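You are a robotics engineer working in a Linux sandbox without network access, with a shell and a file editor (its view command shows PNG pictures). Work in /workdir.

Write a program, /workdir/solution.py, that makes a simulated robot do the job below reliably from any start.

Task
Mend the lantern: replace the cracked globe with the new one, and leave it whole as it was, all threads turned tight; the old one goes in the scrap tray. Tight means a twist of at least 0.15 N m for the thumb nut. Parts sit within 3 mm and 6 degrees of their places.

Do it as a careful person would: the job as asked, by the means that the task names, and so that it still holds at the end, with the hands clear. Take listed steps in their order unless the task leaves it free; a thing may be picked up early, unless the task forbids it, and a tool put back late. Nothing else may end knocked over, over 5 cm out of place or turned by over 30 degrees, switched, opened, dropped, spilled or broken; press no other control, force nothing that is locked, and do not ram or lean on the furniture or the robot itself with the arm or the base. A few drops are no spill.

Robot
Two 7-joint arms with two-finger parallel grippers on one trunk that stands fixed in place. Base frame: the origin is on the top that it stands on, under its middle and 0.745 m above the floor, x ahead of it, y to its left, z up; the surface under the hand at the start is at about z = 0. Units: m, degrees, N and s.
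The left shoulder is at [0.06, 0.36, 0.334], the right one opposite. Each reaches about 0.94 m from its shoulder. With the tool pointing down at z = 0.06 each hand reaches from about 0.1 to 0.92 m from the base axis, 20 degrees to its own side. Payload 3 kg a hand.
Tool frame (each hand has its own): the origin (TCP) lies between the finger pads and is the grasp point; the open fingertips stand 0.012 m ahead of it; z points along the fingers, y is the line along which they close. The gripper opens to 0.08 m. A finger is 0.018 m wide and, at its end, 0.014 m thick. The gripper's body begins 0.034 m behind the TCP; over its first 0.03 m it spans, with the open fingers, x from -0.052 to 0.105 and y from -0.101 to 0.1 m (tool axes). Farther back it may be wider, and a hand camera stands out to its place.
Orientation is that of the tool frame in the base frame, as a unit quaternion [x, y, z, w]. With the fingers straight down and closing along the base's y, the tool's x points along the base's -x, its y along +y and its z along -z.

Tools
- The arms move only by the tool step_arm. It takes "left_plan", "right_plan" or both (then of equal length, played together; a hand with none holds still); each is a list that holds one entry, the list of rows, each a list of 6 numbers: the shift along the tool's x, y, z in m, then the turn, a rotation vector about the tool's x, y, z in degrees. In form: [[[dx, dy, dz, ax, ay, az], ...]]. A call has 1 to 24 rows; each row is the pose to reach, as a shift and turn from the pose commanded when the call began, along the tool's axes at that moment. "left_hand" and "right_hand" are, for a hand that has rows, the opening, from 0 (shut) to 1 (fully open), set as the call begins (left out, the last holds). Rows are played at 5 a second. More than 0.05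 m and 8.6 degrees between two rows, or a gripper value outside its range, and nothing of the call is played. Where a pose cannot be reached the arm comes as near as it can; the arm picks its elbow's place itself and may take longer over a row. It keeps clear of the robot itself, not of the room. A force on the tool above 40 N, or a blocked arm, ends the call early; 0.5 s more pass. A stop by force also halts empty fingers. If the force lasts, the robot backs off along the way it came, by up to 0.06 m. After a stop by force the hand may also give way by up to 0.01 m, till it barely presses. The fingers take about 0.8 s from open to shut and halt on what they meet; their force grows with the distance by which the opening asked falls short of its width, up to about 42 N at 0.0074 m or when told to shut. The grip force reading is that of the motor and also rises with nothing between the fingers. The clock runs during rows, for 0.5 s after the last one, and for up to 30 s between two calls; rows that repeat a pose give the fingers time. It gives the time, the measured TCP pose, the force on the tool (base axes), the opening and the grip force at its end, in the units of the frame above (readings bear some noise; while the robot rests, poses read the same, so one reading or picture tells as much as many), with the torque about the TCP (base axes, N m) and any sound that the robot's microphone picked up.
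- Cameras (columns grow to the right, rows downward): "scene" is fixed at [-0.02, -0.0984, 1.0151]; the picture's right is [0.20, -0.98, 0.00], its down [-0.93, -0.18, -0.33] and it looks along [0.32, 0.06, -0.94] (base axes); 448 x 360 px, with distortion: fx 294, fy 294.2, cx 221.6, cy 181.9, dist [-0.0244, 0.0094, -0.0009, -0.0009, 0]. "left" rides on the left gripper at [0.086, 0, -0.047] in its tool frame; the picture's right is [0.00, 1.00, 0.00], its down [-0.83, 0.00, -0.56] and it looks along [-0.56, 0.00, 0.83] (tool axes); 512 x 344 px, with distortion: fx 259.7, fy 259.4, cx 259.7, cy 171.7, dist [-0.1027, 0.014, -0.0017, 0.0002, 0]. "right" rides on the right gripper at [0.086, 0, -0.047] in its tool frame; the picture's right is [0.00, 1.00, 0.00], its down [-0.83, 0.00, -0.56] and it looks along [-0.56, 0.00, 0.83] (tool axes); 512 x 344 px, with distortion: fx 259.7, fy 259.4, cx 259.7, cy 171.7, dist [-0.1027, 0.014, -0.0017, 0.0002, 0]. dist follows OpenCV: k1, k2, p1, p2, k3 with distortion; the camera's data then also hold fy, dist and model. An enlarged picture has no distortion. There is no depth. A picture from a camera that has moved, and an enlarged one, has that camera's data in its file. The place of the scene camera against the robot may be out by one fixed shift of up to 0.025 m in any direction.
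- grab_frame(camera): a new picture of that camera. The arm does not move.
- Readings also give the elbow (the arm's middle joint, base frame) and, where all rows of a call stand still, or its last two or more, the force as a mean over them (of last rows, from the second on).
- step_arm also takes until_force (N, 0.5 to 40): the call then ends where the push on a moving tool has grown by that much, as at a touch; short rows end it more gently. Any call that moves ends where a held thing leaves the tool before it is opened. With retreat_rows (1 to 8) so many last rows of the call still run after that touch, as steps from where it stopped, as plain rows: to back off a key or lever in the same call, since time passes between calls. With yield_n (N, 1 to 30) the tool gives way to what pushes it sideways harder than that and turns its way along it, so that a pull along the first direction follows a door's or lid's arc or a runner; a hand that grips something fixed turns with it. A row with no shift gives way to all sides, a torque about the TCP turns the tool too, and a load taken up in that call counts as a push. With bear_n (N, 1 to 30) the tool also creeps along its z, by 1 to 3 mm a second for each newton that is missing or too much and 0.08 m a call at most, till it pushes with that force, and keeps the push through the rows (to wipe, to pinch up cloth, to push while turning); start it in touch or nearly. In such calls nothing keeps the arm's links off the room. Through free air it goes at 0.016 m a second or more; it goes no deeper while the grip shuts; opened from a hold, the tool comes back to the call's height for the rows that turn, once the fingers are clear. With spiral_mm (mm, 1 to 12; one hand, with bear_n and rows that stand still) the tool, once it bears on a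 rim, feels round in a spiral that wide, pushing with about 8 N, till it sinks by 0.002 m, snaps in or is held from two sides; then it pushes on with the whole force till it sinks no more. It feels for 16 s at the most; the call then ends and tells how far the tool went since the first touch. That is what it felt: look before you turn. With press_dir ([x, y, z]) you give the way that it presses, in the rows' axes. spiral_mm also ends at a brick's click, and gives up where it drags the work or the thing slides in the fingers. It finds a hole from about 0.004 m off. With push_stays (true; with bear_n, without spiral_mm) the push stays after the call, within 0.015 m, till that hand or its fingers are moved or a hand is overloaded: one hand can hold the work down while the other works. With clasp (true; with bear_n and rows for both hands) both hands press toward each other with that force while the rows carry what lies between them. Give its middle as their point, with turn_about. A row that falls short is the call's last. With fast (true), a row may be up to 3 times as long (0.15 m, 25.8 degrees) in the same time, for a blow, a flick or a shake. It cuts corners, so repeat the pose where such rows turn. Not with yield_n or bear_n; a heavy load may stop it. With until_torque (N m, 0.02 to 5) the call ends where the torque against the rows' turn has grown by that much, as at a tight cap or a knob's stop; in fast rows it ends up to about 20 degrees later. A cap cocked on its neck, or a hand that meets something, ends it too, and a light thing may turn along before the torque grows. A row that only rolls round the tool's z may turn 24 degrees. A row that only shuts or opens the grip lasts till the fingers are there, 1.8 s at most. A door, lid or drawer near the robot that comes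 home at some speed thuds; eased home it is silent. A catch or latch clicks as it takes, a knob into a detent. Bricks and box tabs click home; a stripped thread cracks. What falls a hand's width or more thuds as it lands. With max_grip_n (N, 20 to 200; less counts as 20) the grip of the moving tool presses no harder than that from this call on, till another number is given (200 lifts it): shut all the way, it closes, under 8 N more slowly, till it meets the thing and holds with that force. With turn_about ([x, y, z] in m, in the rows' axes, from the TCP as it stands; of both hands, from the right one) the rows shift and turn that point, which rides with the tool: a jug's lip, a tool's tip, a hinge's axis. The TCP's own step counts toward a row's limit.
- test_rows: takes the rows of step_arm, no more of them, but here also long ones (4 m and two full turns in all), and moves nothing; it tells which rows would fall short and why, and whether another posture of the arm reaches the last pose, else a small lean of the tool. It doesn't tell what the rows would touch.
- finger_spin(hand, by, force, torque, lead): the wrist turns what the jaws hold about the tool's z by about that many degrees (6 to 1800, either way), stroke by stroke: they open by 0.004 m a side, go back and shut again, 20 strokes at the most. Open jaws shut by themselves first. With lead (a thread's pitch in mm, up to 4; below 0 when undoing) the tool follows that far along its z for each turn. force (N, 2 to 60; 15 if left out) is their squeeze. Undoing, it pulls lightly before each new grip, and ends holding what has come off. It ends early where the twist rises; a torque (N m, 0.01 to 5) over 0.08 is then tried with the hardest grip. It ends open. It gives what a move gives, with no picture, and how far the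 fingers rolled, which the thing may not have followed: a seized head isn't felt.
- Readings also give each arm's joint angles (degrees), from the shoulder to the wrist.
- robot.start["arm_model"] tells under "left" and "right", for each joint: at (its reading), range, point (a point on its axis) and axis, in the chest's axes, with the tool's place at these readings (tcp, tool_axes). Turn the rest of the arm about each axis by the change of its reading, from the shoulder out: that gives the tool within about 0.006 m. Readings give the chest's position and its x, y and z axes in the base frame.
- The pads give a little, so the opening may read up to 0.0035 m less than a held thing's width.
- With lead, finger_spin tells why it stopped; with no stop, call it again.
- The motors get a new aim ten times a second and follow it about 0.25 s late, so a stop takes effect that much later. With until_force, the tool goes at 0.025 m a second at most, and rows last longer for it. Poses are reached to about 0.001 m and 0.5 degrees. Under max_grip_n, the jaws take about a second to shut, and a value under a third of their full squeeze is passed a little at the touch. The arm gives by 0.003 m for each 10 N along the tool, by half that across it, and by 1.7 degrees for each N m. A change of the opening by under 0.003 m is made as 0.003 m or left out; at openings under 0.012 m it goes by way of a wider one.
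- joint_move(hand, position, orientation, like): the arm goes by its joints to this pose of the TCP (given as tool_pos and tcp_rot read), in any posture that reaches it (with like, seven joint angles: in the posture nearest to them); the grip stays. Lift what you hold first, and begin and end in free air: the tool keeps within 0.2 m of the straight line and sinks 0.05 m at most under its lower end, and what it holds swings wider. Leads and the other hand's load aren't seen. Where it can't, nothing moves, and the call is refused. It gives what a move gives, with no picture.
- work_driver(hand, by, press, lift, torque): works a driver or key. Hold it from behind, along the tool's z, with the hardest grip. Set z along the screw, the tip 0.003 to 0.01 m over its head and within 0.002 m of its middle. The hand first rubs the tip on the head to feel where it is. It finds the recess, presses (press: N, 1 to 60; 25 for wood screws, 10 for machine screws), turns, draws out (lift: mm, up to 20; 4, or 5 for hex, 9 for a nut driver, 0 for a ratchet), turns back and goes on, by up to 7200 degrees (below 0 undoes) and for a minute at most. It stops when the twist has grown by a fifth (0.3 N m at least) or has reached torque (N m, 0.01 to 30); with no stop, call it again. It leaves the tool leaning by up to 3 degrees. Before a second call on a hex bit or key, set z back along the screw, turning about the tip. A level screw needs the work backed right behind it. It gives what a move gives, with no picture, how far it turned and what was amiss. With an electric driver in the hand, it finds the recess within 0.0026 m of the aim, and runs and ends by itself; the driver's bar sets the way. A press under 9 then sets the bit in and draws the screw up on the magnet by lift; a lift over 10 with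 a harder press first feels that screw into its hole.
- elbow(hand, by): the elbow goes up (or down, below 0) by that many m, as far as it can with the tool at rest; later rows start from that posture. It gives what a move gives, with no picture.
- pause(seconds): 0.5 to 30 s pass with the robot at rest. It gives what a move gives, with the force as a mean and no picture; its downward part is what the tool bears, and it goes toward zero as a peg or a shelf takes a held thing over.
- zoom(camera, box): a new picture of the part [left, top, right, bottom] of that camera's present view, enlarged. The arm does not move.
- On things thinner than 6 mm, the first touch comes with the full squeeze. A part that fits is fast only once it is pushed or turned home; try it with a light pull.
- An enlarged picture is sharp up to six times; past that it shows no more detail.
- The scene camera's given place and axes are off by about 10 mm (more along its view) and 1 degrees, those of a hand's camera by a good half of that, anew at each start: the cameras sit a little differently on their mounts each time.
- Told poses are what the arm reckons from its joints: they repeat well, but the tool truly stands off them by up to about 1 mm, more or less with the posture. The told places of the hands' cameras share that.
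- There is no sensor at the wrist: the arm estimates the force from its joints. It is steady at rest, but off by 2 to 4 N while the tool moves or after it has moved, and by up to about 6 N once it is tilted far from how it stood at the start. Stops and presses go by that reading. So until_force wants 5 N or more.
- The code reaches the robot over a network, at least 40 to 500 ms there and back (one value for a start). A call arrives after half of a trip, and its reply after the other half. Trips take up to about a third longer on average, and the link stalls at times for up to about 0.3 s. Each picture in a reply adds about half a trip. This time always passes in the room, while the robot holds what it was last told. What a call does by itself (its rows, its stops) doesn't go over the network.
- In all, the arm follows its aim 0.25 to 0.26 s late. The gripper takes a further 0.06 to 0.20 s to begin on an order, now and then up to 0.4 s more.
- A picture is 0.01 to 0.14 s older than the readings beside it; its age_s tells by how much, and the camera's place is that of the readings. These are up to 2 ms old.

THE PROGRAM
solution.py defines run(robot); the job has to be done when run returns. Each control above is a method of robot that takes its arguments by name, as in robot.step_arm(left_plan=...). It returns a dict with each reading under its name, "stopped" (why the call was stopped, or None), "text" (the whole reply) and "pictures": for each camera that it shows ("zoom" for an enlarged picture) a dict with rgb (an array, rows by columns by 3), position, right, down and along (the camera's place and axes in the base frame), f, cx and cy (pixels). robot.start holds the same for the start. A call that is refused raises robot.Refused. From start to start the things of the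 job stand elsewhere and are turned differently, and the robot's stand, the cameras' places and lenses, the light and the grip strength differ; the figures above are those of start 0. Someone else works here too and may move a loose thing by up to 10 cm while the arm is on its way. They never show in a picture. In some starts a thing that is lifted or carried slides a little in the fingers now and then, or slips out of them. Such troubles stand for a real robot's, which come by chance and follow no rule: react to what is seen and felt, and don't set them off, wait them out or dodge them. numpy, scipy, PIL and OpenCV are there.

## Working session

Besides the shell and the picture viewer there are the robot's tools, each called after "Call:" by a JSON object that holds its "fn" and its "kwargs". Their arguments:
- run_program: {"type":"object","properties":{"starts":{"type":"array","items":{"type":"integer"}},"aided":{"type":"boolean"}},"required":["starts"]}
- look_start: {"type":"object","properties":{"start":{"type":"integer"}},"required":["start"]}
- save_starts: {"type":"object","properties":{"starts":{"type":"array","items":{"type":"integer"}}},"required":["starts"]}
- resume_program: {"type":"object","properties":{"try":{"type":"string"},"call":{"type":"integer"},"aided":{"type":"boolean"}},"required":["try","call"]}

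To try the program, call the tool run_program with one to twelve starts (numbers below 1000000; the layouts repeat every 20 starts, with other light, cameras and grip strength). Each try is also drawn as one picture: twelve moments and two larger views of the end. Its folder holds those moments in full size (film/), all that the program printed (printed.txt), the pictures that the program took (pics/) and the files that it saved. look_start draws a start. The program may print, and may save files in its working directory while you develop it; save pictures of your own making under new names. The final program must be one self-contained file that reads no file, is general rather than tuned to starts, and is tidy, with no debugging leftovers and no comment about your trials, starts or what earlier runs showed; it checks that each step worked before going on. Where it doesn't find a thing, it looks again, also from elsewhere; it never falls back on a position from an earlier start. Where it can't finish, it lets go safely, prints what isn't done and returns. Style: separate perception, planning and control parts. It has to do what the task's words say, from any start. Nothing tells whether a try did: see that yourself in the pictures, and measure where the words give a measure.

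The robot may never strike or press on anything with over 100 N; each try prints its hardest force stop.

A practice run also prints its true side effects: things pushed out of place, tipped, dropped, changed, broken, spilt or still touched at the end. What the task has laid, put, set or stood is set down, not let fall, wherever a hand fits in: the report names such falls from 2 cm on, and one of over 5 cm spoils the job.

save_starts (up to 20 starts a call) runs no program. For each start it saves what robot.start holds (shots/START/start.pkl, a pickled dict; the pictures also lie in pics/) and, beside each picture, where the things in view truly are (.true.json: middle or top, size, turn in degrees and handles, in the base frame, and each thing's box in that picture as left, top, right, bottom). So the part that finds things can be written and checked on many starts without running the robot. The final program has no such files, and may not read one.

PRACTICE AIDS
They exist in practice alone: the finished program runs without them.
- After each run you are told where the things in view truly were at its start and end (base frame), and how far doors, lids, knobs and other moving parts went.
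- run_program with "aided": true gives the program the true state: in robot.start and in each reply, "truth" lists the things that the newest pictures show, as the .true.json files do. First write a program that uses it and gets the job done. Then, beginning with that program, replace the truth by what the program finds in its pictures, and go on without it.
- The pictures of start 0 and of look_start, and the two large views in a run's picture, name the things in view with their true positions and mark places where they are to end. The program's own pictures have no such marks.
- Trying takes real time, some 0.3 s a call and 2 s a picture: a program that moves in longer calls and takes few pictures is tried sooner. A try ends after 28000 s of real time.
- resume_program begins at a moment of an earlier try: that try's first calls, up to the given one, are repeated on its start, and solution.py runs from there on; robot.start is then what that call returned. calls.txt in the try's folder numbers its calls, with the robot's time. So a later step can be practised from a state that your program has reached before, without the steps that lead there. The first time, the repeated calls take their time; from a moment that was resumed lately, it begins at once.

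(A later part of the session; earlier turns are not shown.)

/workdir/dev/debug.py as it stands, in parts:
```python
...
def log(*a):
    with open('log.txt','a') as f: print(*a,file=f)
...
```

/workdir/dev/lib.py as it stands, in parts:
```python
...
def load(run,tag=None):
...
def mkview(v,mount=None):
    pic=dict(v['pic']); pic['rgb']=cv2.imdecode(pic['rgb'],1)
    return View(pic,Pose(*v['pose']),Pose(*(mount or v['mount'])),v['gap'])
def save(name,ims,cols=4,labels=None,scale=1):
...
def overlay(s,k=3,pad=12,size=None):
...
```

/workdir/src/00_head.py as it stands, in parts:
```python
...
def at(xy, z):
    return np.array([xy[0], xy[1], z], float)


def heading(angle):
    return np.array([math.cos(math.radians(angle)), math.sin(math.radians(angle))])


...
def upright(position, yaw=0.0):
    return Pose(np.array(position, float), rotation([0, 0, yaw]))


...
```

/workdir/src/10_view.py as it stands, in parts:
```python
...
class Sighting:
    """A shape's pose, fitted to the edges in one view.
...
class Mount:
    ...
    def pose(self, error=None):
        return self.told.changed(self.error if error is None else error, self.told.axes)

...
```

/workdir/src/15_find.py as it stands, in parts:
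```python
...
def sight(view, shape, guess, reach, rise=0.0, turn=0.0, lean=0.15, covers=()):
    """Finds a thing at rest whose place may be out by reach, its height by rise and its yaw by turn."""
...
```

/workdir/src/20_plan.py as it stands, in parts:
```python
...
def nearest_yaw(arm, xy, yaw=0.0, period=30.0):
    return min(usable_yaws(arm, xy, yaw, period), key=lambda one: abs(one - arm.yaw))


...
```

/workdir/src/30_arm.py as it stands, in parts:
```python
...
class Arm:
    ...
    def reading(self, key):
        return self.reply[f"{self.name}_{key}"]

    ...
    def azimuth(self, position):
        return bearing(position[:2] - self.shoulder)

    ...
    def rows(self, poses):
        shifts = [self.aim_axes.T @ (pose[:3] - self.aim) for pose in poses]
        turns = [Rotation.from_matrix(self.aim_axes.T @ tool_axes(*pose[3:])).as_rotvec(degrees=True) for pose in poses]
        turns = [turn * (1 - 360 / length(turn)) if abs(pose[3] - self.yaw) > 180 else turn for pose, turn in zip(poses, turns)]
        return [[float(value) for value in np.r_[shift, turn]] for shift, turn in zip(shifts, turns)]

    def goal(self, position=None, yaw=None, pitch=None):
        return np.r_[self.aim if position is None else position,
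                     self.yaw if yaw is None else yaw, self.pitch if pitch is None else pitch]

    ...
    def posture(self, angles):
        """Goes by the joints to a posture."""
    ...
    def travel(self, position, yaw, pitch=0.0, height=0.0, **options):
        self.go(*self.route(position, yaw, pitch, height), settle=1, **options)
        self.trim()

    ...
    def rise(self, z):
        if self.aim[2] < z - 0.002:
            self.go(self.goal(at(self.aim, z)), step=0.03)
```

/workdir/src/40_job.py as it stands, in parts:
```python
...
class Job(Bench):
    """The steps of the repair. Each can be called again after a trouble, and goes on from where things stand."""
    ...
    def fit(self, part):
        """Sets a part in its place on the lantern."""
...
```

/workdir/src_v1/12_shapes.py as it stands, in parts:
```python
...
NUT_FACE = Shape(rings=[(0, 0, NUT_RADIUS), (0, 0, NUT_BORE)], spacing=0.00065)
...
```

View /workdir/my/a.png

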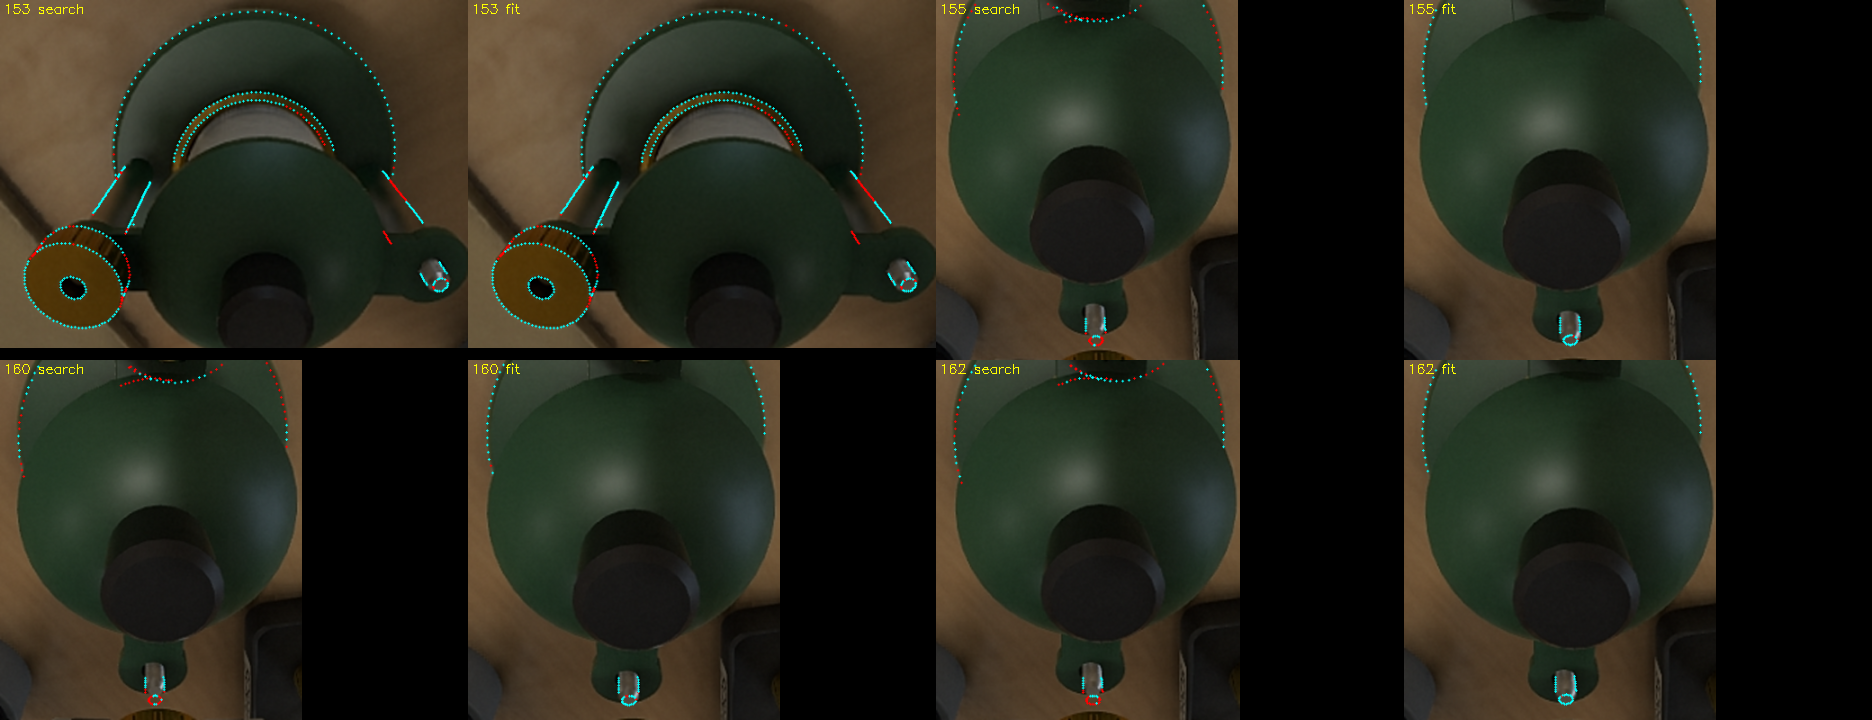

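```bash
cd /workdir; grep -v '^nut\|  stroke' runs/019_start104/log.txt | awk 'BEGIN{p=0} /STEP 4/{p=1} p' | sed 's/{.stops so far.*//' | cut -c1-330 | head -60
```

```text
STEP 4 put the cracked globe in the scrap tray 515.4 real 841
   truth lan base [0.207, -0.199, 0.071] -47.0 t0 | newglobe [0.258, 0.1, 0.042] 72.0 t0 | lan hood [0.334, -0.129, 0.021] -30.0 t0 | thub nut [0.221, -0.064, 0.007] 86.0 t0 | thub nut [0.158, -0.064, 0.007] -171.0 t0 | craglobe [0.208, -0.2, 0.09] -47.0 t0
  #92 [517] lantern sup 0.82 [ 207.2 -198.8   -0.1] yaw -47.2 tilt 0.0 
   test [  0.2072  -0.1988   0.1099 -47.2104   0.    ] every row is in reach
  #93 [523] cracked globe sup 0.87 [ 207.9 -199.1  127.2] yaw -47.2 tilt 0.2 
pull cracked globe [-0.2  0.5 -0.5] 0.0559
pull cracked globe [-0.3  1.4 -1.2] 0.0559
   test [   0.2887   -0.4063    0.062  -120.        0.    ] every row is in reach
  #94 [536] held cracked globe sup 0.87 [ 289.3 -405.   237.9] yaw -119.7 tilt 0.3 in hand [  0.5  -0.1 -11.2] pitch 0.2 gap 0.0559
spot [ 0.2887 -0.4063] -120.0 1.0
  ~[540.3] l [ 0.2888 -0.4072  0.1786] yaw -120 err [ 0.3 -0.4 99.8] F [-0.8, 0.9, 2.6] Tz 0.27 gap 0.0559 q7 -41.4 left hand out of reach, approached as far as the arm can {'left hand out of reach, approached as far as the arm can': 'row 5 (row 5: the arm would meet the other arm; short by 0.009 m and 0.0 degrees)'}
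  ~[551.7] l [ 0.289  -0.4075  0.068 ] yaw -120 err [ 0.9 -0.6  5.2] F [0.1, 1.6, 2.2] Tz 0.15 gap 0.0559 q7 -33.2 stopped in row 22 (left hand): the force on the tool changed by as much as was asked; the commanded pose now l 
  #95 [552] held cracked globe sup 0.89 [ 289.2 -407.1   79.2] yaw -119.7 tilt 0.2 in hand [  0.5  -0.  -11.2] pitch 0.3 gap 0.0559
down cracked globe True 0.2 [0.1 1.6 2.2]
  ~[553.9] l [ 0.2879 -0.4076  0.0786] yaw -120 err [ -1.1  -0.1 -50.4] F [2.2, 1.6, 1.4] Tz 0.02 gap 0.0741 q7 -32.4 left hand out of reach, approached as far as the arm can {'left hand out of reach, approached as far as the arm can': 'row 1 (row 1: the arm would meet the other arm; short by 0.01 m and 0.0 degrees)'}
TROUBLE the left arm was stopped: left hand out of reach, approached as far as the arm can 553.9
   truth lan base [0.207, -0.199, 0.071] -47.0 t0 | newglobe [0.258, 0.1, 0.042] 72.0 t0 | lan hood [0.334, -0.129, 0.021] -30.0 t0 | thub nut [0.221, -0.064, 0.007] 86.0 t0 | thub nut [0.158, -0.064, 0.007] -171.0 t0 | craglobe [0.288, -0.408, 0.042] -120.0 t0
  ~[555.6] l [ 0.288  -0.4077  0.0786] yaw -120 err [   0.1   -0.1 -121.4] F [2.2, 1.5, 1.4] Tz 0.02 gap 0.0801 q7 -32.4 left hand out of reach, approached as far as the arm can {'left hand out of reach, approached as far as the arm can': 'row 1 (row 1: the arm would meet the other arm; short by 0.013 m and 0.0 degrees)'}
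   test [   0.2842   -0.4157    0.2    -120.        0.    ] left hand would fall short: row 1, 2, 3 (row 1: the arm would meet the other arm; short by 0.121 m and 0.0 degrees; no clear posture reaches the last 
   test [  0.2892  -0.4171   0.2    -90.       0.    ] left hand would fall short: row 1, 2, 3 (row 1: the arm would meet the other arm; short by 0.121 m and 0.0 degrees; no clear posture reaches the last 
   test [   0.2805   -0.4121    0.2    -150.        0.    ] left hand would fall short: row 1, 2, 3 (row 1: the arm would meet the other arm; short by 0.121 m and 0.0 degrees; another posture of the arm reaches
   test [  0.2942  -0.4157   0.2    -60.       0.    ] left hand would fall short: row 1, 2, 3 (row 1: the arm would meet the other arm; short by 0.121 m and 0.0 degrees; no clear posture reaches the last 
   test [   0.2792   -0.4071    0.2    -180.        0.    ] left hand would fall short: row 1, 2, 3 (row 1: the arm would meet the other arm; short by 0.121 m and 0.0 degrees; another posture of the arm reaches
   test [  0.2979  -0.4121   0.2    -30.       0.    ] left hand would fall short: row 1, 2, 3 (row 1: the arm would meet the other arm; short by 0.121 m and 0.0 degrees; no clear posture reaches the last 
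   test [   0.2805   -0.4021    0.2    -210.        0.    ] left hand would fall short: row 1, 2, 3 (row 1: the arm would meet the other arm; short by 0.121 m and 0.0 degrees; another posture of the arm reaches
   test [ 0.2992 -0.4071  0.2     0.      0.    ] left hand would fall short: row 1, 2, 3 (row 1: the arm would meet the other arm; short by 0.121 m and 0.0 degrees; another posture of the arm reaches
   test [   0.2842   -0.3984    0.2    -240.        0.    ] left hand would fall short: row 1, 2, 3 (row 1: the arm would meet the other arm; short by 0.121 m and 0.0 degrees; another posture of the arm reaches
   test [ 0.2979 -0.4021  0.2    30.      0.    ] left hand would fall short: row 1, 2, 3 (row 1: the arm would meet the other arm; short by 0.121 m and 0.0 degrees; another posture of the arm reaches
  ~[557.0] l [ 0.288  -0.4077  0.0786] yaw 15 err [ -72.  -157.7 -371.4] F [2.2, 1.4, 1.3] Tz 0.02 gap 0.0801 q7 -32.4 left hand out of reach, approached as far as the arm can {'left hand out of reach, approached as far as the arm can': 'row 1 (row 1: the arm would meet the other arm; short by 0.041 m and 0.0 degrees)'}
TROUBLE the left arm was stopped: left hand out of reach, approached as far as the arm can 557.0
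   truth lan base [0.207, -0.199, 0.071] -47.0 t0 | newglobe [0.258, 0.1, 0.042] 72.0 t0 | lan hood [0.334, -0.129, 0.021] -30.0 t0 | thub nut [0.221, -0.064, 0.007] 86.0 t0 | thub nut [0.158, -0.064, 0.007] -171.0 t0 | craglobe [0.288, -0.408, 0.042] -120.0 t0
  ~[558.5] l [ 0.288  -0.4077  0.0786] yaw -120 err [   0.     0.  -121.4] F [2.3, 1.4, 1.3] Tz 0.02 gap 0.0801 q7 -32.4 left hand out of reach, approached as far as the arm can {'left hand out of reach, approached as far as the arm can': 'row 1 (row 1: the arm would meet the other arm; short by 0.014 m and 0.0 degrees)'}
   test [   0.2842   -0.4157    0.2    -120.        0.    ] left hand would fall short: row 1, 2, 3 (row 1: the arm would meet the other arm; short by 0.121 m and 0.0 degrees; no clear posture reaches the last 
   test [  0.2892  -0.4171   0.2    -90.       0.    ] left hand would fall short: row 1, 2, 3 (row 1: the arm would meet the other arm; short by 0.121 m and 0.0 degrees; no clear posture reaches the last 
   test [   0.2805   -0.4121    0.2    -150.        0.    ] left hand would fall short: row 1, 2, 3 (row 1: the arm would meet the other arm; short by 0.121 m and 0.0 degrees; another posture of the arm reaches
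   test [  0.2942  -0.4157   0.2    -60.       0.    ] left hand would fall short: row 1, 2, 3 (row 1: the arm would meet the other arm; short by 0.121 m and 0.0 degrees; no clear posture reaches the last 
   test [   0.2792   -0.4071    0.2    -180.        0.    ] left hand would fall short: row 1, 2, 3 (row 1: the arm would meet the other arm; short by 0.121 m and 0.0 degrees; another posture of the arm reaches
   test [  0.2979  -0.4121   0.2    -30.       0.    ] left hand would fall short: row 1, 2, 3 (row 1: the arm would meet the other arm; short by 0.121 m and 0.0 degrees; no clear posture reaches the last 
   test [   0.2805   -0.4021    0.2    -210.        0.    ] left hand would fall short: row 1, 2, 3 (row 1: the arm would meet the other arm; short by 0.121 m and 0.0 degrees; another posture of the arm reaches
   test [ 0.2992 -0.4071  0.2     0.      0.    ] left hand would fall short: row 1, 2, 3 (row 1: the arm would meet the other arm; short by 0.121 m and 0.0 degrees; another posture of the arm reaches
   test [   0.2842   -0.3984    0.2    -240.        0.    ] left hand would fall short: row 1, 2, 3 (row 1: the arm would meet the other arm; short by 0.121 m and 0.0 degrees; another posture of the arm reaches
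   test [ 0.2979 -0.4021  0.2    30.      0.    ] left hand would fall short: row 1, 2, 3 (row 1: the arm would meet the other arm; short by 0.121 m and 0.0 degrees; another posture of the arm reaches
  ~[559.8] l [ 0.288  -0.4077  0.0786] yaw -15 err [ -92.  -247.7 -371.4] F [2.3, 1.4, 1.3] Tz 0.01 gap 0.0801 q7 -32.4 left hand out of reach, approached as far as the arm can {'left hand out of reach, approached as far as the arm can': 'row 1 (row 1: the arm would meet the other arm; short by 0.041 m and 0.0 degrees)'}
TROUBLE the left arm was stopped: left hand out of reach, approached as far as the arm can 559.8
   truth lan base [0.207, -0.199, 0.071] -47.0 t0 | newglobe [0.258, 0.1, 0.042] 72.0 t0 | lan hood [0.334, -0.129, 0.021] -30.0 t0 | thub nut [0.221, -0.064, 0.007] 86.0 t0 | thub nut [0.158, -0.064, 0.007] -171.0 t0 | craglobe [0.288, -0.408, 0.042] -120.0 t0
  ~[561.3] l [ 0.288  -0.4077  0.0786] yaw -120 err [   0.     0.  -121.4] F [2.2, 1.5, 1.4] Tz 0.01 gap 0.0801 q7 -32.4 left hand out of reach, approached as far as the arm can {'left hand out of reach, approached as far as the arm can': 'row 1 (row 1: the arm would meet the other arm; short by 0.014 m and 0.0 degrees)'}
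   test [   0.2842   -0.4157    0.2    -120.        0.    ] left hand would fall short: row 1, 2, 3 (row 1: the arm would meet the other arm; short by 0.121 m and 0.0 degrees; no clear posture reaches the last 
   test [  0.2892  -0.4171   0.2    -90.       0.    ] left hand would fall short: row 1, 2, 3 (row 1: the arm would meet the other arm; short by 0.121 m and 0.0 degrees; no clear posture reaches the last 
   test [   0.2805   -0.4121    0.2    -150.        0.    ] left hand would fall short: row 1, 2, 3 (row 1: the arm would meet the other arm; short by 0.121 m and 0.0 degrees; another posture of the arm reaches
   test [  0.2942  -0.4157   0.2    -60.       0.    ] left hand would fall short: row 1, 2, 3 (row 1: the arm would meet the other arm; short by 0.121 m and 0.0 degrees; no clear posture reaches the last 
   test [   0.2792   -0.4071    0.2    -180.        0.    ] left hand would fall short: row 1, 2, 3 (row 1: the arm would meet the other arm; short by 0.121 m and 0.0 degrees; another posture of the arm reaches
   test [  0.2979  -0.4121   0.2    -30.       0.    ] left hand would fall short: row 1, 2, 3 (row 1: the arm would meet the other arm; short by 0.121 m and 0.0 degrees; no clear posture reaches the last 
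   test [   0.2805   -0.4021    0.2    -210.        0.    ] left hand would fall short: row 1, 2, 3 (row 1: the arm would meet the other arm; short by 0.121 m and 0.0 degrees; another posture of the arm reaches
   test [ 0.2992 -0.4071  0.2     0.      0.    ] left hand would fall short: row 1, 2, 3 (row 1: the arm would meet the other arm; short by 0.121 m and 0.0 degrees; another posture of the arm reaches
   test [   0.2842   -0.3984    0.2    -240.        0.    ] left hand would fall short: row 1, 2, 3 (row 1: the arm would meet the other arm; short by 0.121 m and 0.0 degrees; another posture of the arm reaches
   test [ 0.2979 -0.4021  0.2    30.      0.    ] left hand would fall short: row 1, 2, 3 (row 1: the arm would meet the other arm; short by 0.121 m and 0.0 degrees; another posture of the arm reaches
  ~[562.6] l [ 0.288  -0.4077  0.0786] yaw 0 err [ -62.  -207.7 -371.4] F [2.1, 1.6, 1.4] Tz 0.01 gap 0.0801 q7 -32.4 left hand out of reach, approached as far as the arm can {'left hand out of reach, approached as far as the arm can': 'row 1 (row 1: the arm would meet the other arm; short by 0.041 m and 0.0 degrees)'}
TROUBLE the left arm was stopped: left hand out of reach, approached as far as the arm can 562.6
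   truth lan base [0.207, -0.199, 0.071] -47.0 t0 | newglobe [0.258, 0.1, 0.042] 72.0 t0 | lan hood [0.334, -0.129, 0.021] -30.0 t0 | thub nut [0.221, -0.064, 0.007] 86.0 t0 | thub nut [0.158, -0.064, 0.007] -171.0 t0 | craglobe [0.288, -0.408, 0.042] -120.0 t0
  ~[564.1] l [ 0.288  -0.4077  0.0786] yaw -120 err [   0.     0.  -121.4] F [2.1, 1.6, 1.5] Tz 0.01 gap 0.0801 q7 -32.4 left hand out of reach, approached as far as the arm can {'left hand out of reach, approached as far as the arm can': 'row 1 (row 1: the arm would meet the other arm; short by 0.014 m and 0.0 degrees)'}
```

```bash
cd /workdir; grep -n -B6 -A4 'TROUBLE a nut' runs/019_start104/log.txt | cut -c1-220; grep -B14 -A2 'TROUBLE the right arm' runs/019_start107/log.txt | cut -c1-300; grep -n 'joint_move' runs/019_start107/calls.txt | cut -c1-300; grep -A3 -B3 ' 61[0-3]\.' runs/019_start107/calls.txt | cut -c1-260
```

```text
21-nut 0 0.8 [ 0.2337 -0.2395  0.1468] rise 0.51 0.52 tool [0.  0.  5.5] yaw -90 [-0.5  1.7  1.7] 49.8
22-      stroke 70 off [-0.  -0.   5.5] shift [ 0. -0.  0.] moved [-0.1 -0.1  0.3] [-1.8  1.5  1.9] 0.0239
23-nut 0 0.8 [ 0.2337 -0.2394  0.147 ] rise 0.76 0.73 tool [-0.4  0.3  5.3] yaw -91 [-2.   1.4  1.2] 54.2
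24-      stroke 71 off [-0.3  0.4  5.3] shift [ 0. -0.  0.] moved [-0.1 -0.7  0.2] [-3.4  1.2  2.5] 0.0239
25-nut 0 0.78 [ 0.2349 -0.2398  0.147 ] rise 0.7 0.85 tool [-0.4  0.5  6.1] yaw -92 [-0.9  1.8  1.3] 58.5
26-      stroke 72 off [ 0.1 -0.3  5.9] shift [-0.2  0.   0. ] moved [ 0.3 -0.1  0. ] [0.3 0.6 1.1] 0.0237
27:TROUBLE a nut is not where it just was 65.8
28-   truth lan base [0.206, -0.202, 0.071] -54.0 t0 | newglobe [0.258, 0.1, 0.042] 72.0 t0 | lan hood [0.206, -0.202, 0.143] -54.0 t0 | thub nut [0.178, -0.163, 0.139] -54.0 t0 | thub nut [0.235, -0.24, 0.14] -1.0 t0 | 
29-  #17 [71] lantern sup 0.84 [ 207.  -202.    -0.2] yaw -53.7 tilt 0.1 
30-   test [ 0.2354 -0.2407  0.1419 -5.7202  0.    ] every row is in reach
31-nut 0 0.8 [ 0.2351 -0.2401  0.1471] rise 0.86 0.98 tool [0.3 0.1 5. ] yaw -90 [0.5 1.  1.6] 75.8
down cracked globe True 0.1 [-1.   0.6  3.4]
  #93 [585] cracked globe sup 0.91 [ 253.3 -160.5   78.9] yaw 60.0 tilt 0.2 
STEP 5 put in the new globe 586.8 real 903
   truth lan base [0.226, 0.067, 0.071] -123.0 t0 | newglobe [0.239, 0.301, 0.042] -155.0 t0 | lan hood [0.414, -0.24, 0.021] 149.0 t0 | thub nut [0.127, -0.096, 0.007] 105.0 t0 | thub nut [0.317, -0.016, 0.007] -1.0 t0 | craglobe [0.252, -0.161, 0.042] -120.0 t0
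   test [  0.2159   0.0846   0.286  120.       0.    ] every row is in reach
  #95 [600] lantern? sup 0.89 [227.7  61.1   9. ] yaw 57.0 tilt 0.4 
   test [ 0.2266  0.0751  0.202  97.0195  0.    ] every row is in reach
calibrate 0.89 [ 0.0015  0.0004  0.011  -0.0736 -0.5011 -0.3136] [0.2257 0.0679 0.    ] 57.084758296603304 0.00023517918473404893
   test [  0.1796   0.0978   0.202  147.0195  15.    ] every row is in reach
calibrate 0.9 [ 0.0014 -0.0007  0.0101 -0.0822 -0.6058  0.1748] [ 0.226   0.0666 -0.    ] 56.543206093107344 0.00024089309384080372
   test [  0.2164   0.0637   0.202  197.0195   0.    ] every row is in reach
calibrate 0.91 [ 0.0016 -0.0006  0.0101 -0.0787 -0.5105  0.003 ] [0.2256 0.0665 0.0001] 56.72582265579155 0.0002458546584064063
   test [  0.229    0.3157   0.2    120.       0.    ] every row is in reach
  ~[613.1] r [0.228  0.2872 0.1995] yaw 120 err [ -1.  -28.5  -0.5] F [1.5, 1.5, -2.2] Tz 0.13 gap 0.0801 q7 -42.2 stopped in row 11 (left hand): the arm was blocked (arm near the other arm); the commanded pose is now the mea {'stops so far': 1}
TROUBLE the right arm was stopped: stopped in row 11 (left hand): the arm was blocked (arm near the other arm); the commanded pose is now the measured one 613.1
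   truth lan base [0.226, 0.067, 0.071] -123.0 t0 | newglobe [0.239, 0.301, 0.042] -155.0 t0 | lan hood [0.414, -0.24, 0.021] 149.0 t0 | thub nut [0.127, -0.096, 0.007] 105.0 t0 | thub nut [0.317, -0.016, 0.007] -1.0 t0 | craglobe [0.252, -0.161, 0.042] -120.0 t0
  ~[614.0] r [0.2282 0.2864 0.2   ] yaw 128 err [ 0.2 -0.8  0.5] F [1.5, 1.3, -2.3] Tz 0.25 gap 0.0801 q7 -42.0  {'stops so far': 1}
3:3 6.2 s joint_move
4:4 8.1 s joint_move
388:388 592.7 s joint_move
389:389 595.0 s joint_move
489:489 732.8 s joint_move
490:490 735.5 s joint_move
401 609.3 s step_arm
402 609.4 s zoom
403 609.9 s test_rows
404 613.1 s step_arm
405 614.0 s step_arm
406 615.0 s step_arm
407 615.1 s test_rows
```

```bash
cd /workdir; ls dev; cat build.sh; cat > dev/e9.py <<'E'

def run(robot):
    job = Job(robot)
    def ok(arm, xy, yaw):
        goals=[arm.goal(at(xy,0.3),yaw,0)]+[arm.goal(at(xy,z),yaw,0) for z in np.arange(0.24,0.055,-0.015)]
        r=robot.test_rows(**{f"{arm.name}_plan": [arm.rows(goals)]})
        bad=[v for k,v in r.items() if 'fall short' in k]
        return (not bad), (str(bad[0])[:150] if bad else '')
    for arm,idle in ((job.arms[0],job.arms[1]),(job.arms[1],job.arms[0])):
        for one in job.arms: one.rise(0.39)
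        idle.posture([45,0,-100,105,0,75,-45]); arm.posture([5, -30, 0, 125, 0, 115, 0])
        p=np.array([0.33,-0.15*arm.side,0.4]); arm.travel(p,nearest_yaw(arm,p,arm.azimuth(p)-45*arm.side,360))
        for az in (-15,10,35,60):
            for dturn,q2,out in ((0,0,-60),(-25,0,-60),(25,0,-60),(0,-30,-60),(-25,-30,-60)):
                turn=az+dturn
                try: idle.posture([turn,q2,-turn+out,105,0,75,-45])
                except Exception as e: log('refused',az,dturn,q2,str(e)[:100]); continue
                res=[]
                for w in (-100,-45,10):
                    last=''
                    for r in np.arange(0.14,0.3,0.015):
                        xy=idle.shoulder+r*heading(-idle.side*az); yaw=arm.azimuth(xy)+arm.side*w
                        good,why=ok(arm,xy,yaw)
                        if good: break
                        last=why
                    res.append(round(r,3))
                log(arm.name,'az',az,'dturn',dturn,'q2',q2,res,np.round(idle.reading('joint angles')),last[:110])
        job.arm=arm; p=np.array([0.32,0.08*arm.side,0.4]); arm.travel(p,nearest_yaw(arm,p,arm.yaw))
E
./build.sh dev/e9.py
```

```text
base.py
debug.py
e1.py
e2.py
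e3.py
e4.py
e5.py
e6.py
e7.py
e8.py
ed.py
embed.py
lib.py
lint.py
p1.py
s1.py
state.py
t1.py
t10.py
t11.py
t2.py
t3.py
t4.py
t5.py
t6.py
t7.py
t8.py
t9.py
vis0.py
#!/bin/bash
# build.sh [extra files]: development build with debug hooks
cat src/*.py dev/debug.py "$@" > solution.py && python3 -m py_compile solution.py && echo built
built
```

Call:
{"fn": "run_program", "kwargs": {"starts": [104], "aided": true}}

```text
start 104: the program crashed; ended at 67 s after 378 calls; force stops 0; side effects: none; picture: runs/020_start104/film.png
truly, at the start (base frame, m): lantern base middle [0.206, -0.2, 0.071], turned -55.0 degrees; new globe middle [0.258, 0.1, 0.042], turned 72.0 degrees; lantern hood middle [0.206, -0.2, 0.143], turned -55.0 degrees; thumb nut middle [0.179, -0.161, 0.139], turned -55.0 degrees; thumb nut middle [0.233, -0.24, 0.139], turned -55.0 degrees; cracked globe middle [0.206, -0.2, 0.09], turned -55.0 degrees; scrap tray top [0.291, -0.405, 0.004], turned -105.0 degrees; leaflet middle [0.537, -0.245, 0.133], turned -83.0 degrees; scrap tray middle [0.291, -0.405, 0.015], turned -105.0 degrees; small tier middle [0.33, -0.67, 0.013], turned -93.0 degrees; blue pyjama shorts middle [0.846, -0.201, 0.034], its own corners (two of the hem, then the upper outer ends) [[0.892, -0.211, 0.001], [0.883, -0.082, 0.001], [0.779, -0.083, 0.006], [0.753, -0.231, 0.002]], the middle of its top edge [0.826, -0.125, 0.001], 18% lying open; folded red shorts middle [0.846, 0.157, 0.024], turned 91.0 degrees; folded grey shorts middle [0.853, 0.171, 0.008], turned 89.0 degrees
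truly, at the end (base frame, m): lantern base middle [0.206, -0.2, 0.071], turned -55.0 degrees; new globe middle [0.258, 0.1, 0.042], turned 72.0 degrees; lantern hood middle [0.206, -0.2, 0.143], turned -55.0 degrees; thumb nut middle [0.179, -0.161, 0.139], turned -55.0 degrees; thumb nut middle [0.233, -0.24, 0.139], turned -55.0 degrees; cracked globe middle [0.206, -0.2, 0.09], turned -55.0 degrees; scrap tray top [0.291, -0.405, 0.004], turned -105.0 degrees; parts tray middle [0.243, 0.104, 0.008], turned -99.0 degrees; small tier middle [0.33, -0.67, 0.013], turned -93.0 degrees
Traceback (most recent call last):
  File "solution.py", line 1632, in run
    for one in job.arms: one.rise(0.39)
                         ~~~~~~~~^^^^^^
  File "solution.py", line 914, in rise
    self.go(self.goal(at(self.aim, z)), step=0.03)
    ~~~~~~~^^^^^^^^^^^^^^^^^^^^^^^^^^^^^^^^^^^^^^^
  File "solution.py", line 870, in go
    stop = self.move(*goals, **options)
  File "solution.py", line 824, in move
    return self.play([self.goal()] * wait + poses + poses[-1:] * settle, **options)
           ~~~~~~~~~^^^^^^^^^^^^^^^^^^^^^^^^^^^^^^^^^^^^^^^^^^^^^^^^^^^^^^^^^^^^^^^
  File "solution.py", line 808, in play
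    self.reply = self.robot.step_arm(**{f"{self.name}_plan": [self.rows(part)]}, **options)
                 ~~~~~~~~~~~~~~~~~~~^^^^^^^^^^^^^^^^^^^^^^^^^^^^^^^^^^^^^^^^^^^^^^^^^^^^^^^
Refused: row 1 steps farther than a row can; nothing moved
```

```bash
cd /workdir; cat runs/020_start104/log.txt | cut -c1-230
```

```text
left az -15 dturn 0 q2 0 [np.float64(0.29), np.float64(0.29), np.float64(0.29)] [ 35.  -3. -94. 105.  -3.  76. -43.] row 1, 2, 3, 4, 5, 6, 7, 8, 9, 10, 11, 12, 13, 14 (row 1: the arm is stretched; short by 0.07 m and 11.0 degre
left az -15 dturn -25 q2 0 [np.float64(0.29), np.float64(0.29), np.float64(0.29)] [ 36.  -3. -94. 105.  -3.  76. -43.] row 1, 2, 3, 4, 5, 6, 7, 8, 9, 10, 11, 12, 13, 14 (row 1: the arm is stretched; short by 0.07 m and 11.0 degre
left az -15 dturn 25 q2 0 [np.float64(0.29), np.float64(0.29), np.float64(0.29)] [ 36.  -3. -94. 105.  -3.  76. -43.] row 1, 2, 3, 4, 5, 6, 7, 8, 9, 10, 11, 12, 13, 14 (row 1: the arm is stretched; short by 0.07 m and 11.0 degre
left az -15 dturn 0 q2 -30 [np.float64(0.29), np.float64(0.29), np.float64(0.29)] [-15. -30. -45. 105.   0.  75. -45.] row 1, 2, 3, 4, 5, 6, 7, 8, 9, 10, 11, 12, 13, 14 (row 1: the arm is stretched; short by 0.07 m and 11.0 degre
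left az -15 dturn -25 q2 -30 [np.float64(0.29), np.float64(0.29), np.float64(0.29)] [-39. -30. -21. 105.  -0.  75. -45.] row 1, 2, 3, 4, 5, 6, 7, 8, 9, 10, 11, 12, 13, 14 (row 1: the arm is stretched; short by 0.07 m and 11.0 degr
left az 10 dturn 0 q2 0 [np.float64(0.17), np.float64(0.185), np.float64(0.215)] [  7.  -0. -67. 105.  -0.  75. -45.] row 12, 13, 14 (row 12: the arm would meet the robot's body; short by 0.018 m and 0.0 degrees; no clear postur
left az 10 dturn -25 q2 0 [np.float64(0.17), np.float64(0.185), np.float64(0.215)] [  7.  -0. -67. 105.  -0.  75. -45.] row 12, 13, 14 (row 12: the arm would meet the robot's body; short by 0.018 m and 0.0 degrees; no clear postur
left az 10 dturn 25 q2 0 [np.float64(0.17), np.float64(0.185), np.float64(0.215)] [ 31.  -7. -88. 105.  -7.  75. -40.] row 12, 13, 14 (row 12: the arm would meet the robot's body; short by 0.018 m and 0.0 degrees; no clear postur
left az 10 dturn 0 q2 -30 [np.float64(0.17), np.float64(0.185), np.float64(0.215)] [ 10. -30. -70. 105.   0.  75. -45.] row 12, 13, 14 (row 12: the arm would meet the robot's body; short by 0.018 m and 0.0 degrees; no clear postur
left az 10 dturn -25 q2 -30 [np.float64(0.185), np.float64(0.185), np.float64(0.215)] [-15. -30. -45. 105.   0.  75. -45.] row 12, 13, 14 (row 12: the arm would meet the robot's body; short by 0.018 m and 0.0 degrees; no clear pos
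left az 35 dturn 0 q2 0 [np.float64(0.17), np.float64(0.17), np.float64(0.215)] [ 31.  -7. -88. 105.  -7.  75. -40.] row 11, 12, 13, 14 (row 11: the arm would meet the robot's body; short by 0.008 m and 0.0 degrees; no clear po
left az 35 dturn -25 q2 0 [np.float64(0.17), np.float64(0.17), np.float64(0.215)] [ 17.  -0. -77. 105.  -0.  75. -45.] row 11, 12, 13, 14 (row 11: the arm would meet the robot's body; short by 0.008 m and 0.0 degrees; no clear po
left az 35 dturn 25 q2 0 [np.float64(0.17), np.float64(0.17), np.float64(0.215)] [ 17.  -0. -77. 105.  -0.  75. -45.] row 11, 12, 13, 14 (row 11: the arm would meet the robot's body; short by 0.008 m and 0.0 degrees; no clear po
left az 35 dturn 0 q2 -30 [np.float64(0.17), np.float64(0.17), np.float64(0.215)] [ 35. -31. -94. 105.  -1.  75. -44.] row 11, 12, 13, 14 (row 11: the arm would meet the robot's body; short by 0.008 m and 0.0 degrees; no clear po
left az 35 dturn -25 q2 -30 [np.float64(0.17), np.float64(0.17), np.float64(0.215)] [ 10. -30. -70. 105.   0.  75. -46.] row 11, 12, 13, 14 (row 11: the arm would meet the robot's body; short by 0.008 m and 0.0 degrees; no clear p
left az 60 dturn 0 q2 0 [np.float64(0.2), np.float64(0.17), np.float64(0.185)] [  47.    0. -107.  105.   -0.   75.  -45.] row 1, 2, 3, 4, 5, 6, 7, 11, 12, 13, 14 (row 1: the arm would meet the other arm; short by 0.005 m and 1.0 
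left az 60 dturn -25 q2 0 [np.float64(0.2), np.float64(0.17), np.float64(0.185)] [  47.    0. -107.  105.   -0.   75.  -45.] row 1, 2, 3, 4, 5, 6, 7, 8, 9, 10, 11, 12, 13, 14 (row 1: the arm would meet the other arm; short by 0.01
left az 60 dturn 25 q2 0 [np.float64(0.2), np.float64(0.17), np.float64(0.185)] [  47.    0. -107.  105.   -0.   75.  -45.] row 1, 2, 3, 4, 5, 6, 7, 8, 11, 12, 13, 14 (row 1: the arm would meet the other arm; short by 0.005 m and 
left az 60 dturn 0 q2 -30 [np.float64(0.2), np.float64(0.17), np.float64(0.185)] [  58.  -32. -117.  105.   -3.   75.  -43.] row 11, 12, 13, 14 (row 11: the arm would meet the robot's body; short by 0.007 m and 0.0 degrees; no cle
left az 60 dturn -25 q2 -30 [np.float64(0.2), np.float64(0.17), np.float64(0.185)] [ 35. -31. -94. 105.  -1.  75. -44.] row 1, 2, 3, 4, 5, 6, 7, 8, 9, 10, 11, 12, 13, 14 (row 1: the arm would meet the other arm; short by 0.012 m a
```

```bash
cd /workdir; cat > dev/e9.py <<'E'

def run(robot):
    job = Job(robot)
    def ok(arm, xy, yaw):
        goals=[arm.goal(at(xy,z),yaw,0) for z in np.arange(0.24,0.055,-0.015)]
        r=robot.test_rows(**{f"{arm.name}_plan": [arm.rows(goals)]})
        bad=[v for k,v in r.items() if 'fall short' in k]
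        return (not bad), (str(bad[0])[:150] if bad else '')
    for one in job.arms: one.rise(0.39)
    for arm,idle in ((job.arms[0],job.arms[1]),(job.arms[1],job.arms[0])):
        idle.posture([45,-25,-105,105,0,75,-45]); arm.posture([5, -30, 0, 125, 0, 115, 0])
        p=np.array([0.33,-0.15*arm.side,0.4]); arm.travel(p,nearest_yaw(arm,p,arm.azimuth(p)-45*arm.side,360))
        for az in (-15,10,35,60):
            for dturn,q2,out in ((0,-25,-60),(-20,-25,-60),(20,-25,-60)):
                turn=az+dturn
                try: idle.posture([turn,q2,-turn+out,105,0,75,-45])
                except Exception as e: log('refused',az,dturn,q2,str(e)[:100]); continue
                res=[]
                for w in (-135,-90,-45,0):
                    last=''
                    for r in np.arange(0.14,0.3,0.01):
                        xy=idle.shoulder+r*heading(-idle.side*az); yaw=arm.azimuth(xy)+arm.side*w
                        good,why=ok(arm,xy,yaw)
                        if good: break
                        last=why
                    res.append(f"{r:.2f}"+last.split('(')[0].split(',')[0][3:]+('B' if 'body' in last else 'A' if 'other arm' in last else 'S'))
                log(arm.name,'az',az,'dturn',dturn,res,np.round(idle.reading('joint angles'))[:3],idle.pose.position)
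        job.arm=arm; p=np.array([0.32,0.08*arm.side,0.4]); arm.travel(p,nearest_yaw(arm,p,arm.yaw))
E
./build.sh dev/e9.py
```

```text
built
```

Call:
{"fn": "run_program", "kwargs": {"starts": [104]}}

```text
start 104: the program ran to its end; ended at 104 s after 743 calls; force stops 0; side effects: none; picture: runs/021_start104/film.png
truly, at the start (base frame, m): lantern base middle [0.206, -0.2, 0.071], turned -55.0 degrees; new globe middle [0.258, 0.1, 0.042], turned 72.0 degrees; lantern hood middle [0.206, -0.2, 0.143], turned -55.0 degrees; thumb nut middle [0.179, -0.161, 0.139], turned -55.0 degrees; thumb nut middle [0.233, -0.24, 0.139], turned -55.0 degrees; cracked globe middle [0.206, -0.2, 0.09], turned -55.0 degrees; scrap tray top [0.291, -0.405, 0.004], turned -105.0 degrees; leaflet middle [0.537, -0.245, 0.133], turned -83.0 degrees; scrap tray middle [0.291, -0.405, 0.015], turned -105.0 degrees; small tier middle [0.33, -0.67, 0.013], turned -93.0 degrees; blue pyjama shorts middle [0.846, -0.201, 0.034], its own corners (two of the hem, then the upper outer ends) [[0.892, -0.211, 0.001], [0.883, -0.082, 0.001], [0.779, -0.083, 0.006], [0.753, -0.231, 0.002]], the middle of its top edge [0.826, -0.125, 0.001], 18% lying open; folded red shorts middle [0.846, 0.157, 0.024], turned 91.0 degrees; folded grey shorts middle [0.853, 0.171, 0.008], turned 89.0 degrees
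truly, at the end (base frame, m): lantern base middle [0.206, -0.2, 0.071], turned -55.0 degrees; new globe middle [0.258, 0.1, 0.042], turned 72.0 degrees; lantern hood middle [0.206, -0.2, 0.143], turned -55.0 degrees; thumb nut middle [0.179, -0.161, 0.139], turned -55.0 degrees; cracked globe middle [0.206, -0.2, 0.09], turned -55.0 degrees; leaflet middle [0.537, -0.245, 0.133], turned -83.0 degrees; parts tray middle [0.243, 0.104, 0.008], turned -99.0 degrees
```

```bash
cd /workdir; cat runs/021_start104/log.txt | cut -c1-230
```

```text
left az -15 dturn 0 ['0.29 1S', '0.29 1S', '0.29 1S', '0.29 1S'] [-15. -25. -45.] [ 0.2686 -0.8283  0.5835]
left az -15 dturn -20 ['0.29 1S', '0.29 1S', '0.29 1S', '0.29 1S'] [-35. -25. -25.] [ 0.2715 -0.7984  0.63  ]
left az -15 dturn 20 ['0.20 6A', '0.20 6A', '0.29 1S', '0.29 1S'] [  4. -25. -65.] [ 0.2816 -0.8525  0.515 ]
left az 10 dturn 0 ['0.17 11B', '0.16 10B', '0.18 10B', '0.21 10B'] [ 10. -25. -70.] [ 0.2867 -0.8574  0.4958]
left az 10 dturn -20 ['0.17 5A', '0.17 5A', '0.18 1A', '0.21 10B'] [-11. -25. -50.] [ 0.2706 -0.8343  0.5673]
left az 10 dturn 20 ['0.18 1A', '0.16 10B', '0.18 10B', '0.21 10B'] [ 30. -26. -90.] [ 0.3089 -0.8666  0.4147]
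left az 35 dturn 0 ['0.20 10B', '0.16 11B', '0.16 11B', '0.21 11B'] [ 34. -27. -94.] [ 0.3144 -0.8656  0.394 ]
left az 35 dturn -20 ['0.20 10B', '0.16 11B', '0.16 11B', '0.21 11B'] [ 15. -25. -75.] [ 0.2917 -0.8611  0.4766]
left az 35 dturn 20 ['0.20 10B', '0.16 1A', '0.16 11B', '0.21 11B'] [  53.  -27. -112.] [ 0.3329 -0.8603  0.3141]
left az 60 dturn 0 ['0.21 10B', '0.19 11B', '0.16 11B', '0.16 11B'] [  61.  -25. -121.] [ 0.3361 -0.8571  0.296 ]
left az 60 dturn -20 ['0.21 10B', '0.19 11B', '0.16 11B', '0.16 1A'] [ 40. -26. -99.] [ 0.3195 -0.8662  0.3737]
left az 60 dturn 20 ['0.21 10B', '0.19 11B', '0.16 11B', '0.16 11B'] [  75.  -27. -135.] [ 0.3421 -0.8451  0.2327]
right az -15 dturn 0 ['0.29 1S', '0.29 1S', '0.29 1S', '0.29 1S'] [-15. -25. -45.] [0.2692 0.8275 0.5825]
right az -15 dturn -20 ['0.29 1S', '0.29 1S', '0.29 1S', '0.29 1S'] [-36. -25. -25.] [0.2714 0.798  0.6308]
right az -15 dturn 20 ['0.20 6A', '0.20 6A', '0.20 6A', '0.29 1S'] [  5. -24. -65.] [0.2819 0.8527 0.5159]
right az 10 dturn 0 ['0.17 12B', '0.16 11B', '0.18 10B', '0.21 10B'] [  9. -25. -69.] [0.286  0.8564 0.4961]
right az 10 dturn -20 ['0.17 5A', '0.17 5A', '0.18 1A', '0.21 10B'] [-11. -25. -50.] [0.2713 0.835  0.5678]
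right az 10 dturn 20 ['0.18 1A', '0.16 11B', '0.18 10B', '0.21 10B'] [ 30. -26. -90.] [0.3088 0.8668 0.4145]
right az 35 dturn 0 ['0.20 10B', '0.16 11B', '0.16 11B', '0.21 11B'] [ 35. -27. -94.] [0.3147 0.8658 0.3942]
right az 35 dturn -20 ['0.20 10B', '0.16 11B', '0.16 11B', '0.21 11B'] [ 15. -25. -75.] [0.2917 0.8608 0.4766]
right az 35 dturn 20 ['0.20 10B', '0.16 1A', '0.16 11B', '0.21 11B'] [  53.  -27. -112.] [0.3328 0.8601 0.3138]
right az 60 dturn 0 ['0.21 10B', '0.19 11B', '0.16 11B', '0.16 11B'] [  61.  -25. -121.] [0.3361 0.8577 0.2954]
right az 60 dturn -20 ['0.21 10B', '0.19 11B', '0.16 11B', '0.16 1A'] [ 40. -26. -99.] [0.3194 0.866  0.3741]
right az 60 dturn 20 ['0.21 10B', '0.19 11B', '0.16 11B', '0.16 11B'] [  75.  -27. -134.] [0.3422 0.845  0.2325]
```

```bash
cd /workdir; cat > dev/t12.py <<'E'
from dev.lib import *
vs={v['n']:v for v in load('019_start104')}
ims=[];lab=[]
for n in (14,15,16,17):
    v=vs[n]; print(n,v['tag'])
    if v['tag']!='nut': continue
    w=mkview(v)
    for g in ([0.2349,-0.2398,0.1472],[0.2351,-0.2401,0.1471]):
        f=sight(w,NUT_FACE,upright(g),0.004,0.002); f2=Sighting(w,NUT_FACE,upright(g),(0.003,0.003,0.002,.15,.15,0)).fit()
        print(n,f.support,f.position,len(f.points),'|',f2.support,f2.position)
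    ims+=[overlay(f,size=(420,400),pad=40)]; lab+=[n]
save('my/a.png',ims,4,lab,1)
E
python3 -m dev.t12
```

```text
14 nut
14 0.7828947368421053 [ 0.2337 -0.2394  0.147 ] 150 | 0.13194444444444445 [ 0.2349 -0.2399  0.1471]
14 0.7828947368421053 [ 0.2337 -0.2394  0.147 ] 150 | 0.125 [ 0.235  -0.24    0.1471]
15 nut
15 0.8026315789473685 [ 0.2349 -0.2398  0.147 ] 150 | 0.7960526315789473 [ 0.2349 -0.2398  0.147 ]
15 0.7960526315789473 [ 0.2349 -0.2398  0.147 ] 150 | 0.7894736842105263 [ 0.2349 -0.2398  0.147 ]
16 nut
16 0.7960526315789473 [ 0.2352 -0.2403  0.1473] 151 | 0.2894736842105263 [ 0.235  -0.2395  0.1477]
16 0.7960526315789473 [ 0.2352 -0.2403  0.1473] 151 | 0.7960526315789473 [ 0.2352 -0.2403  0.1473]
17 overview
```

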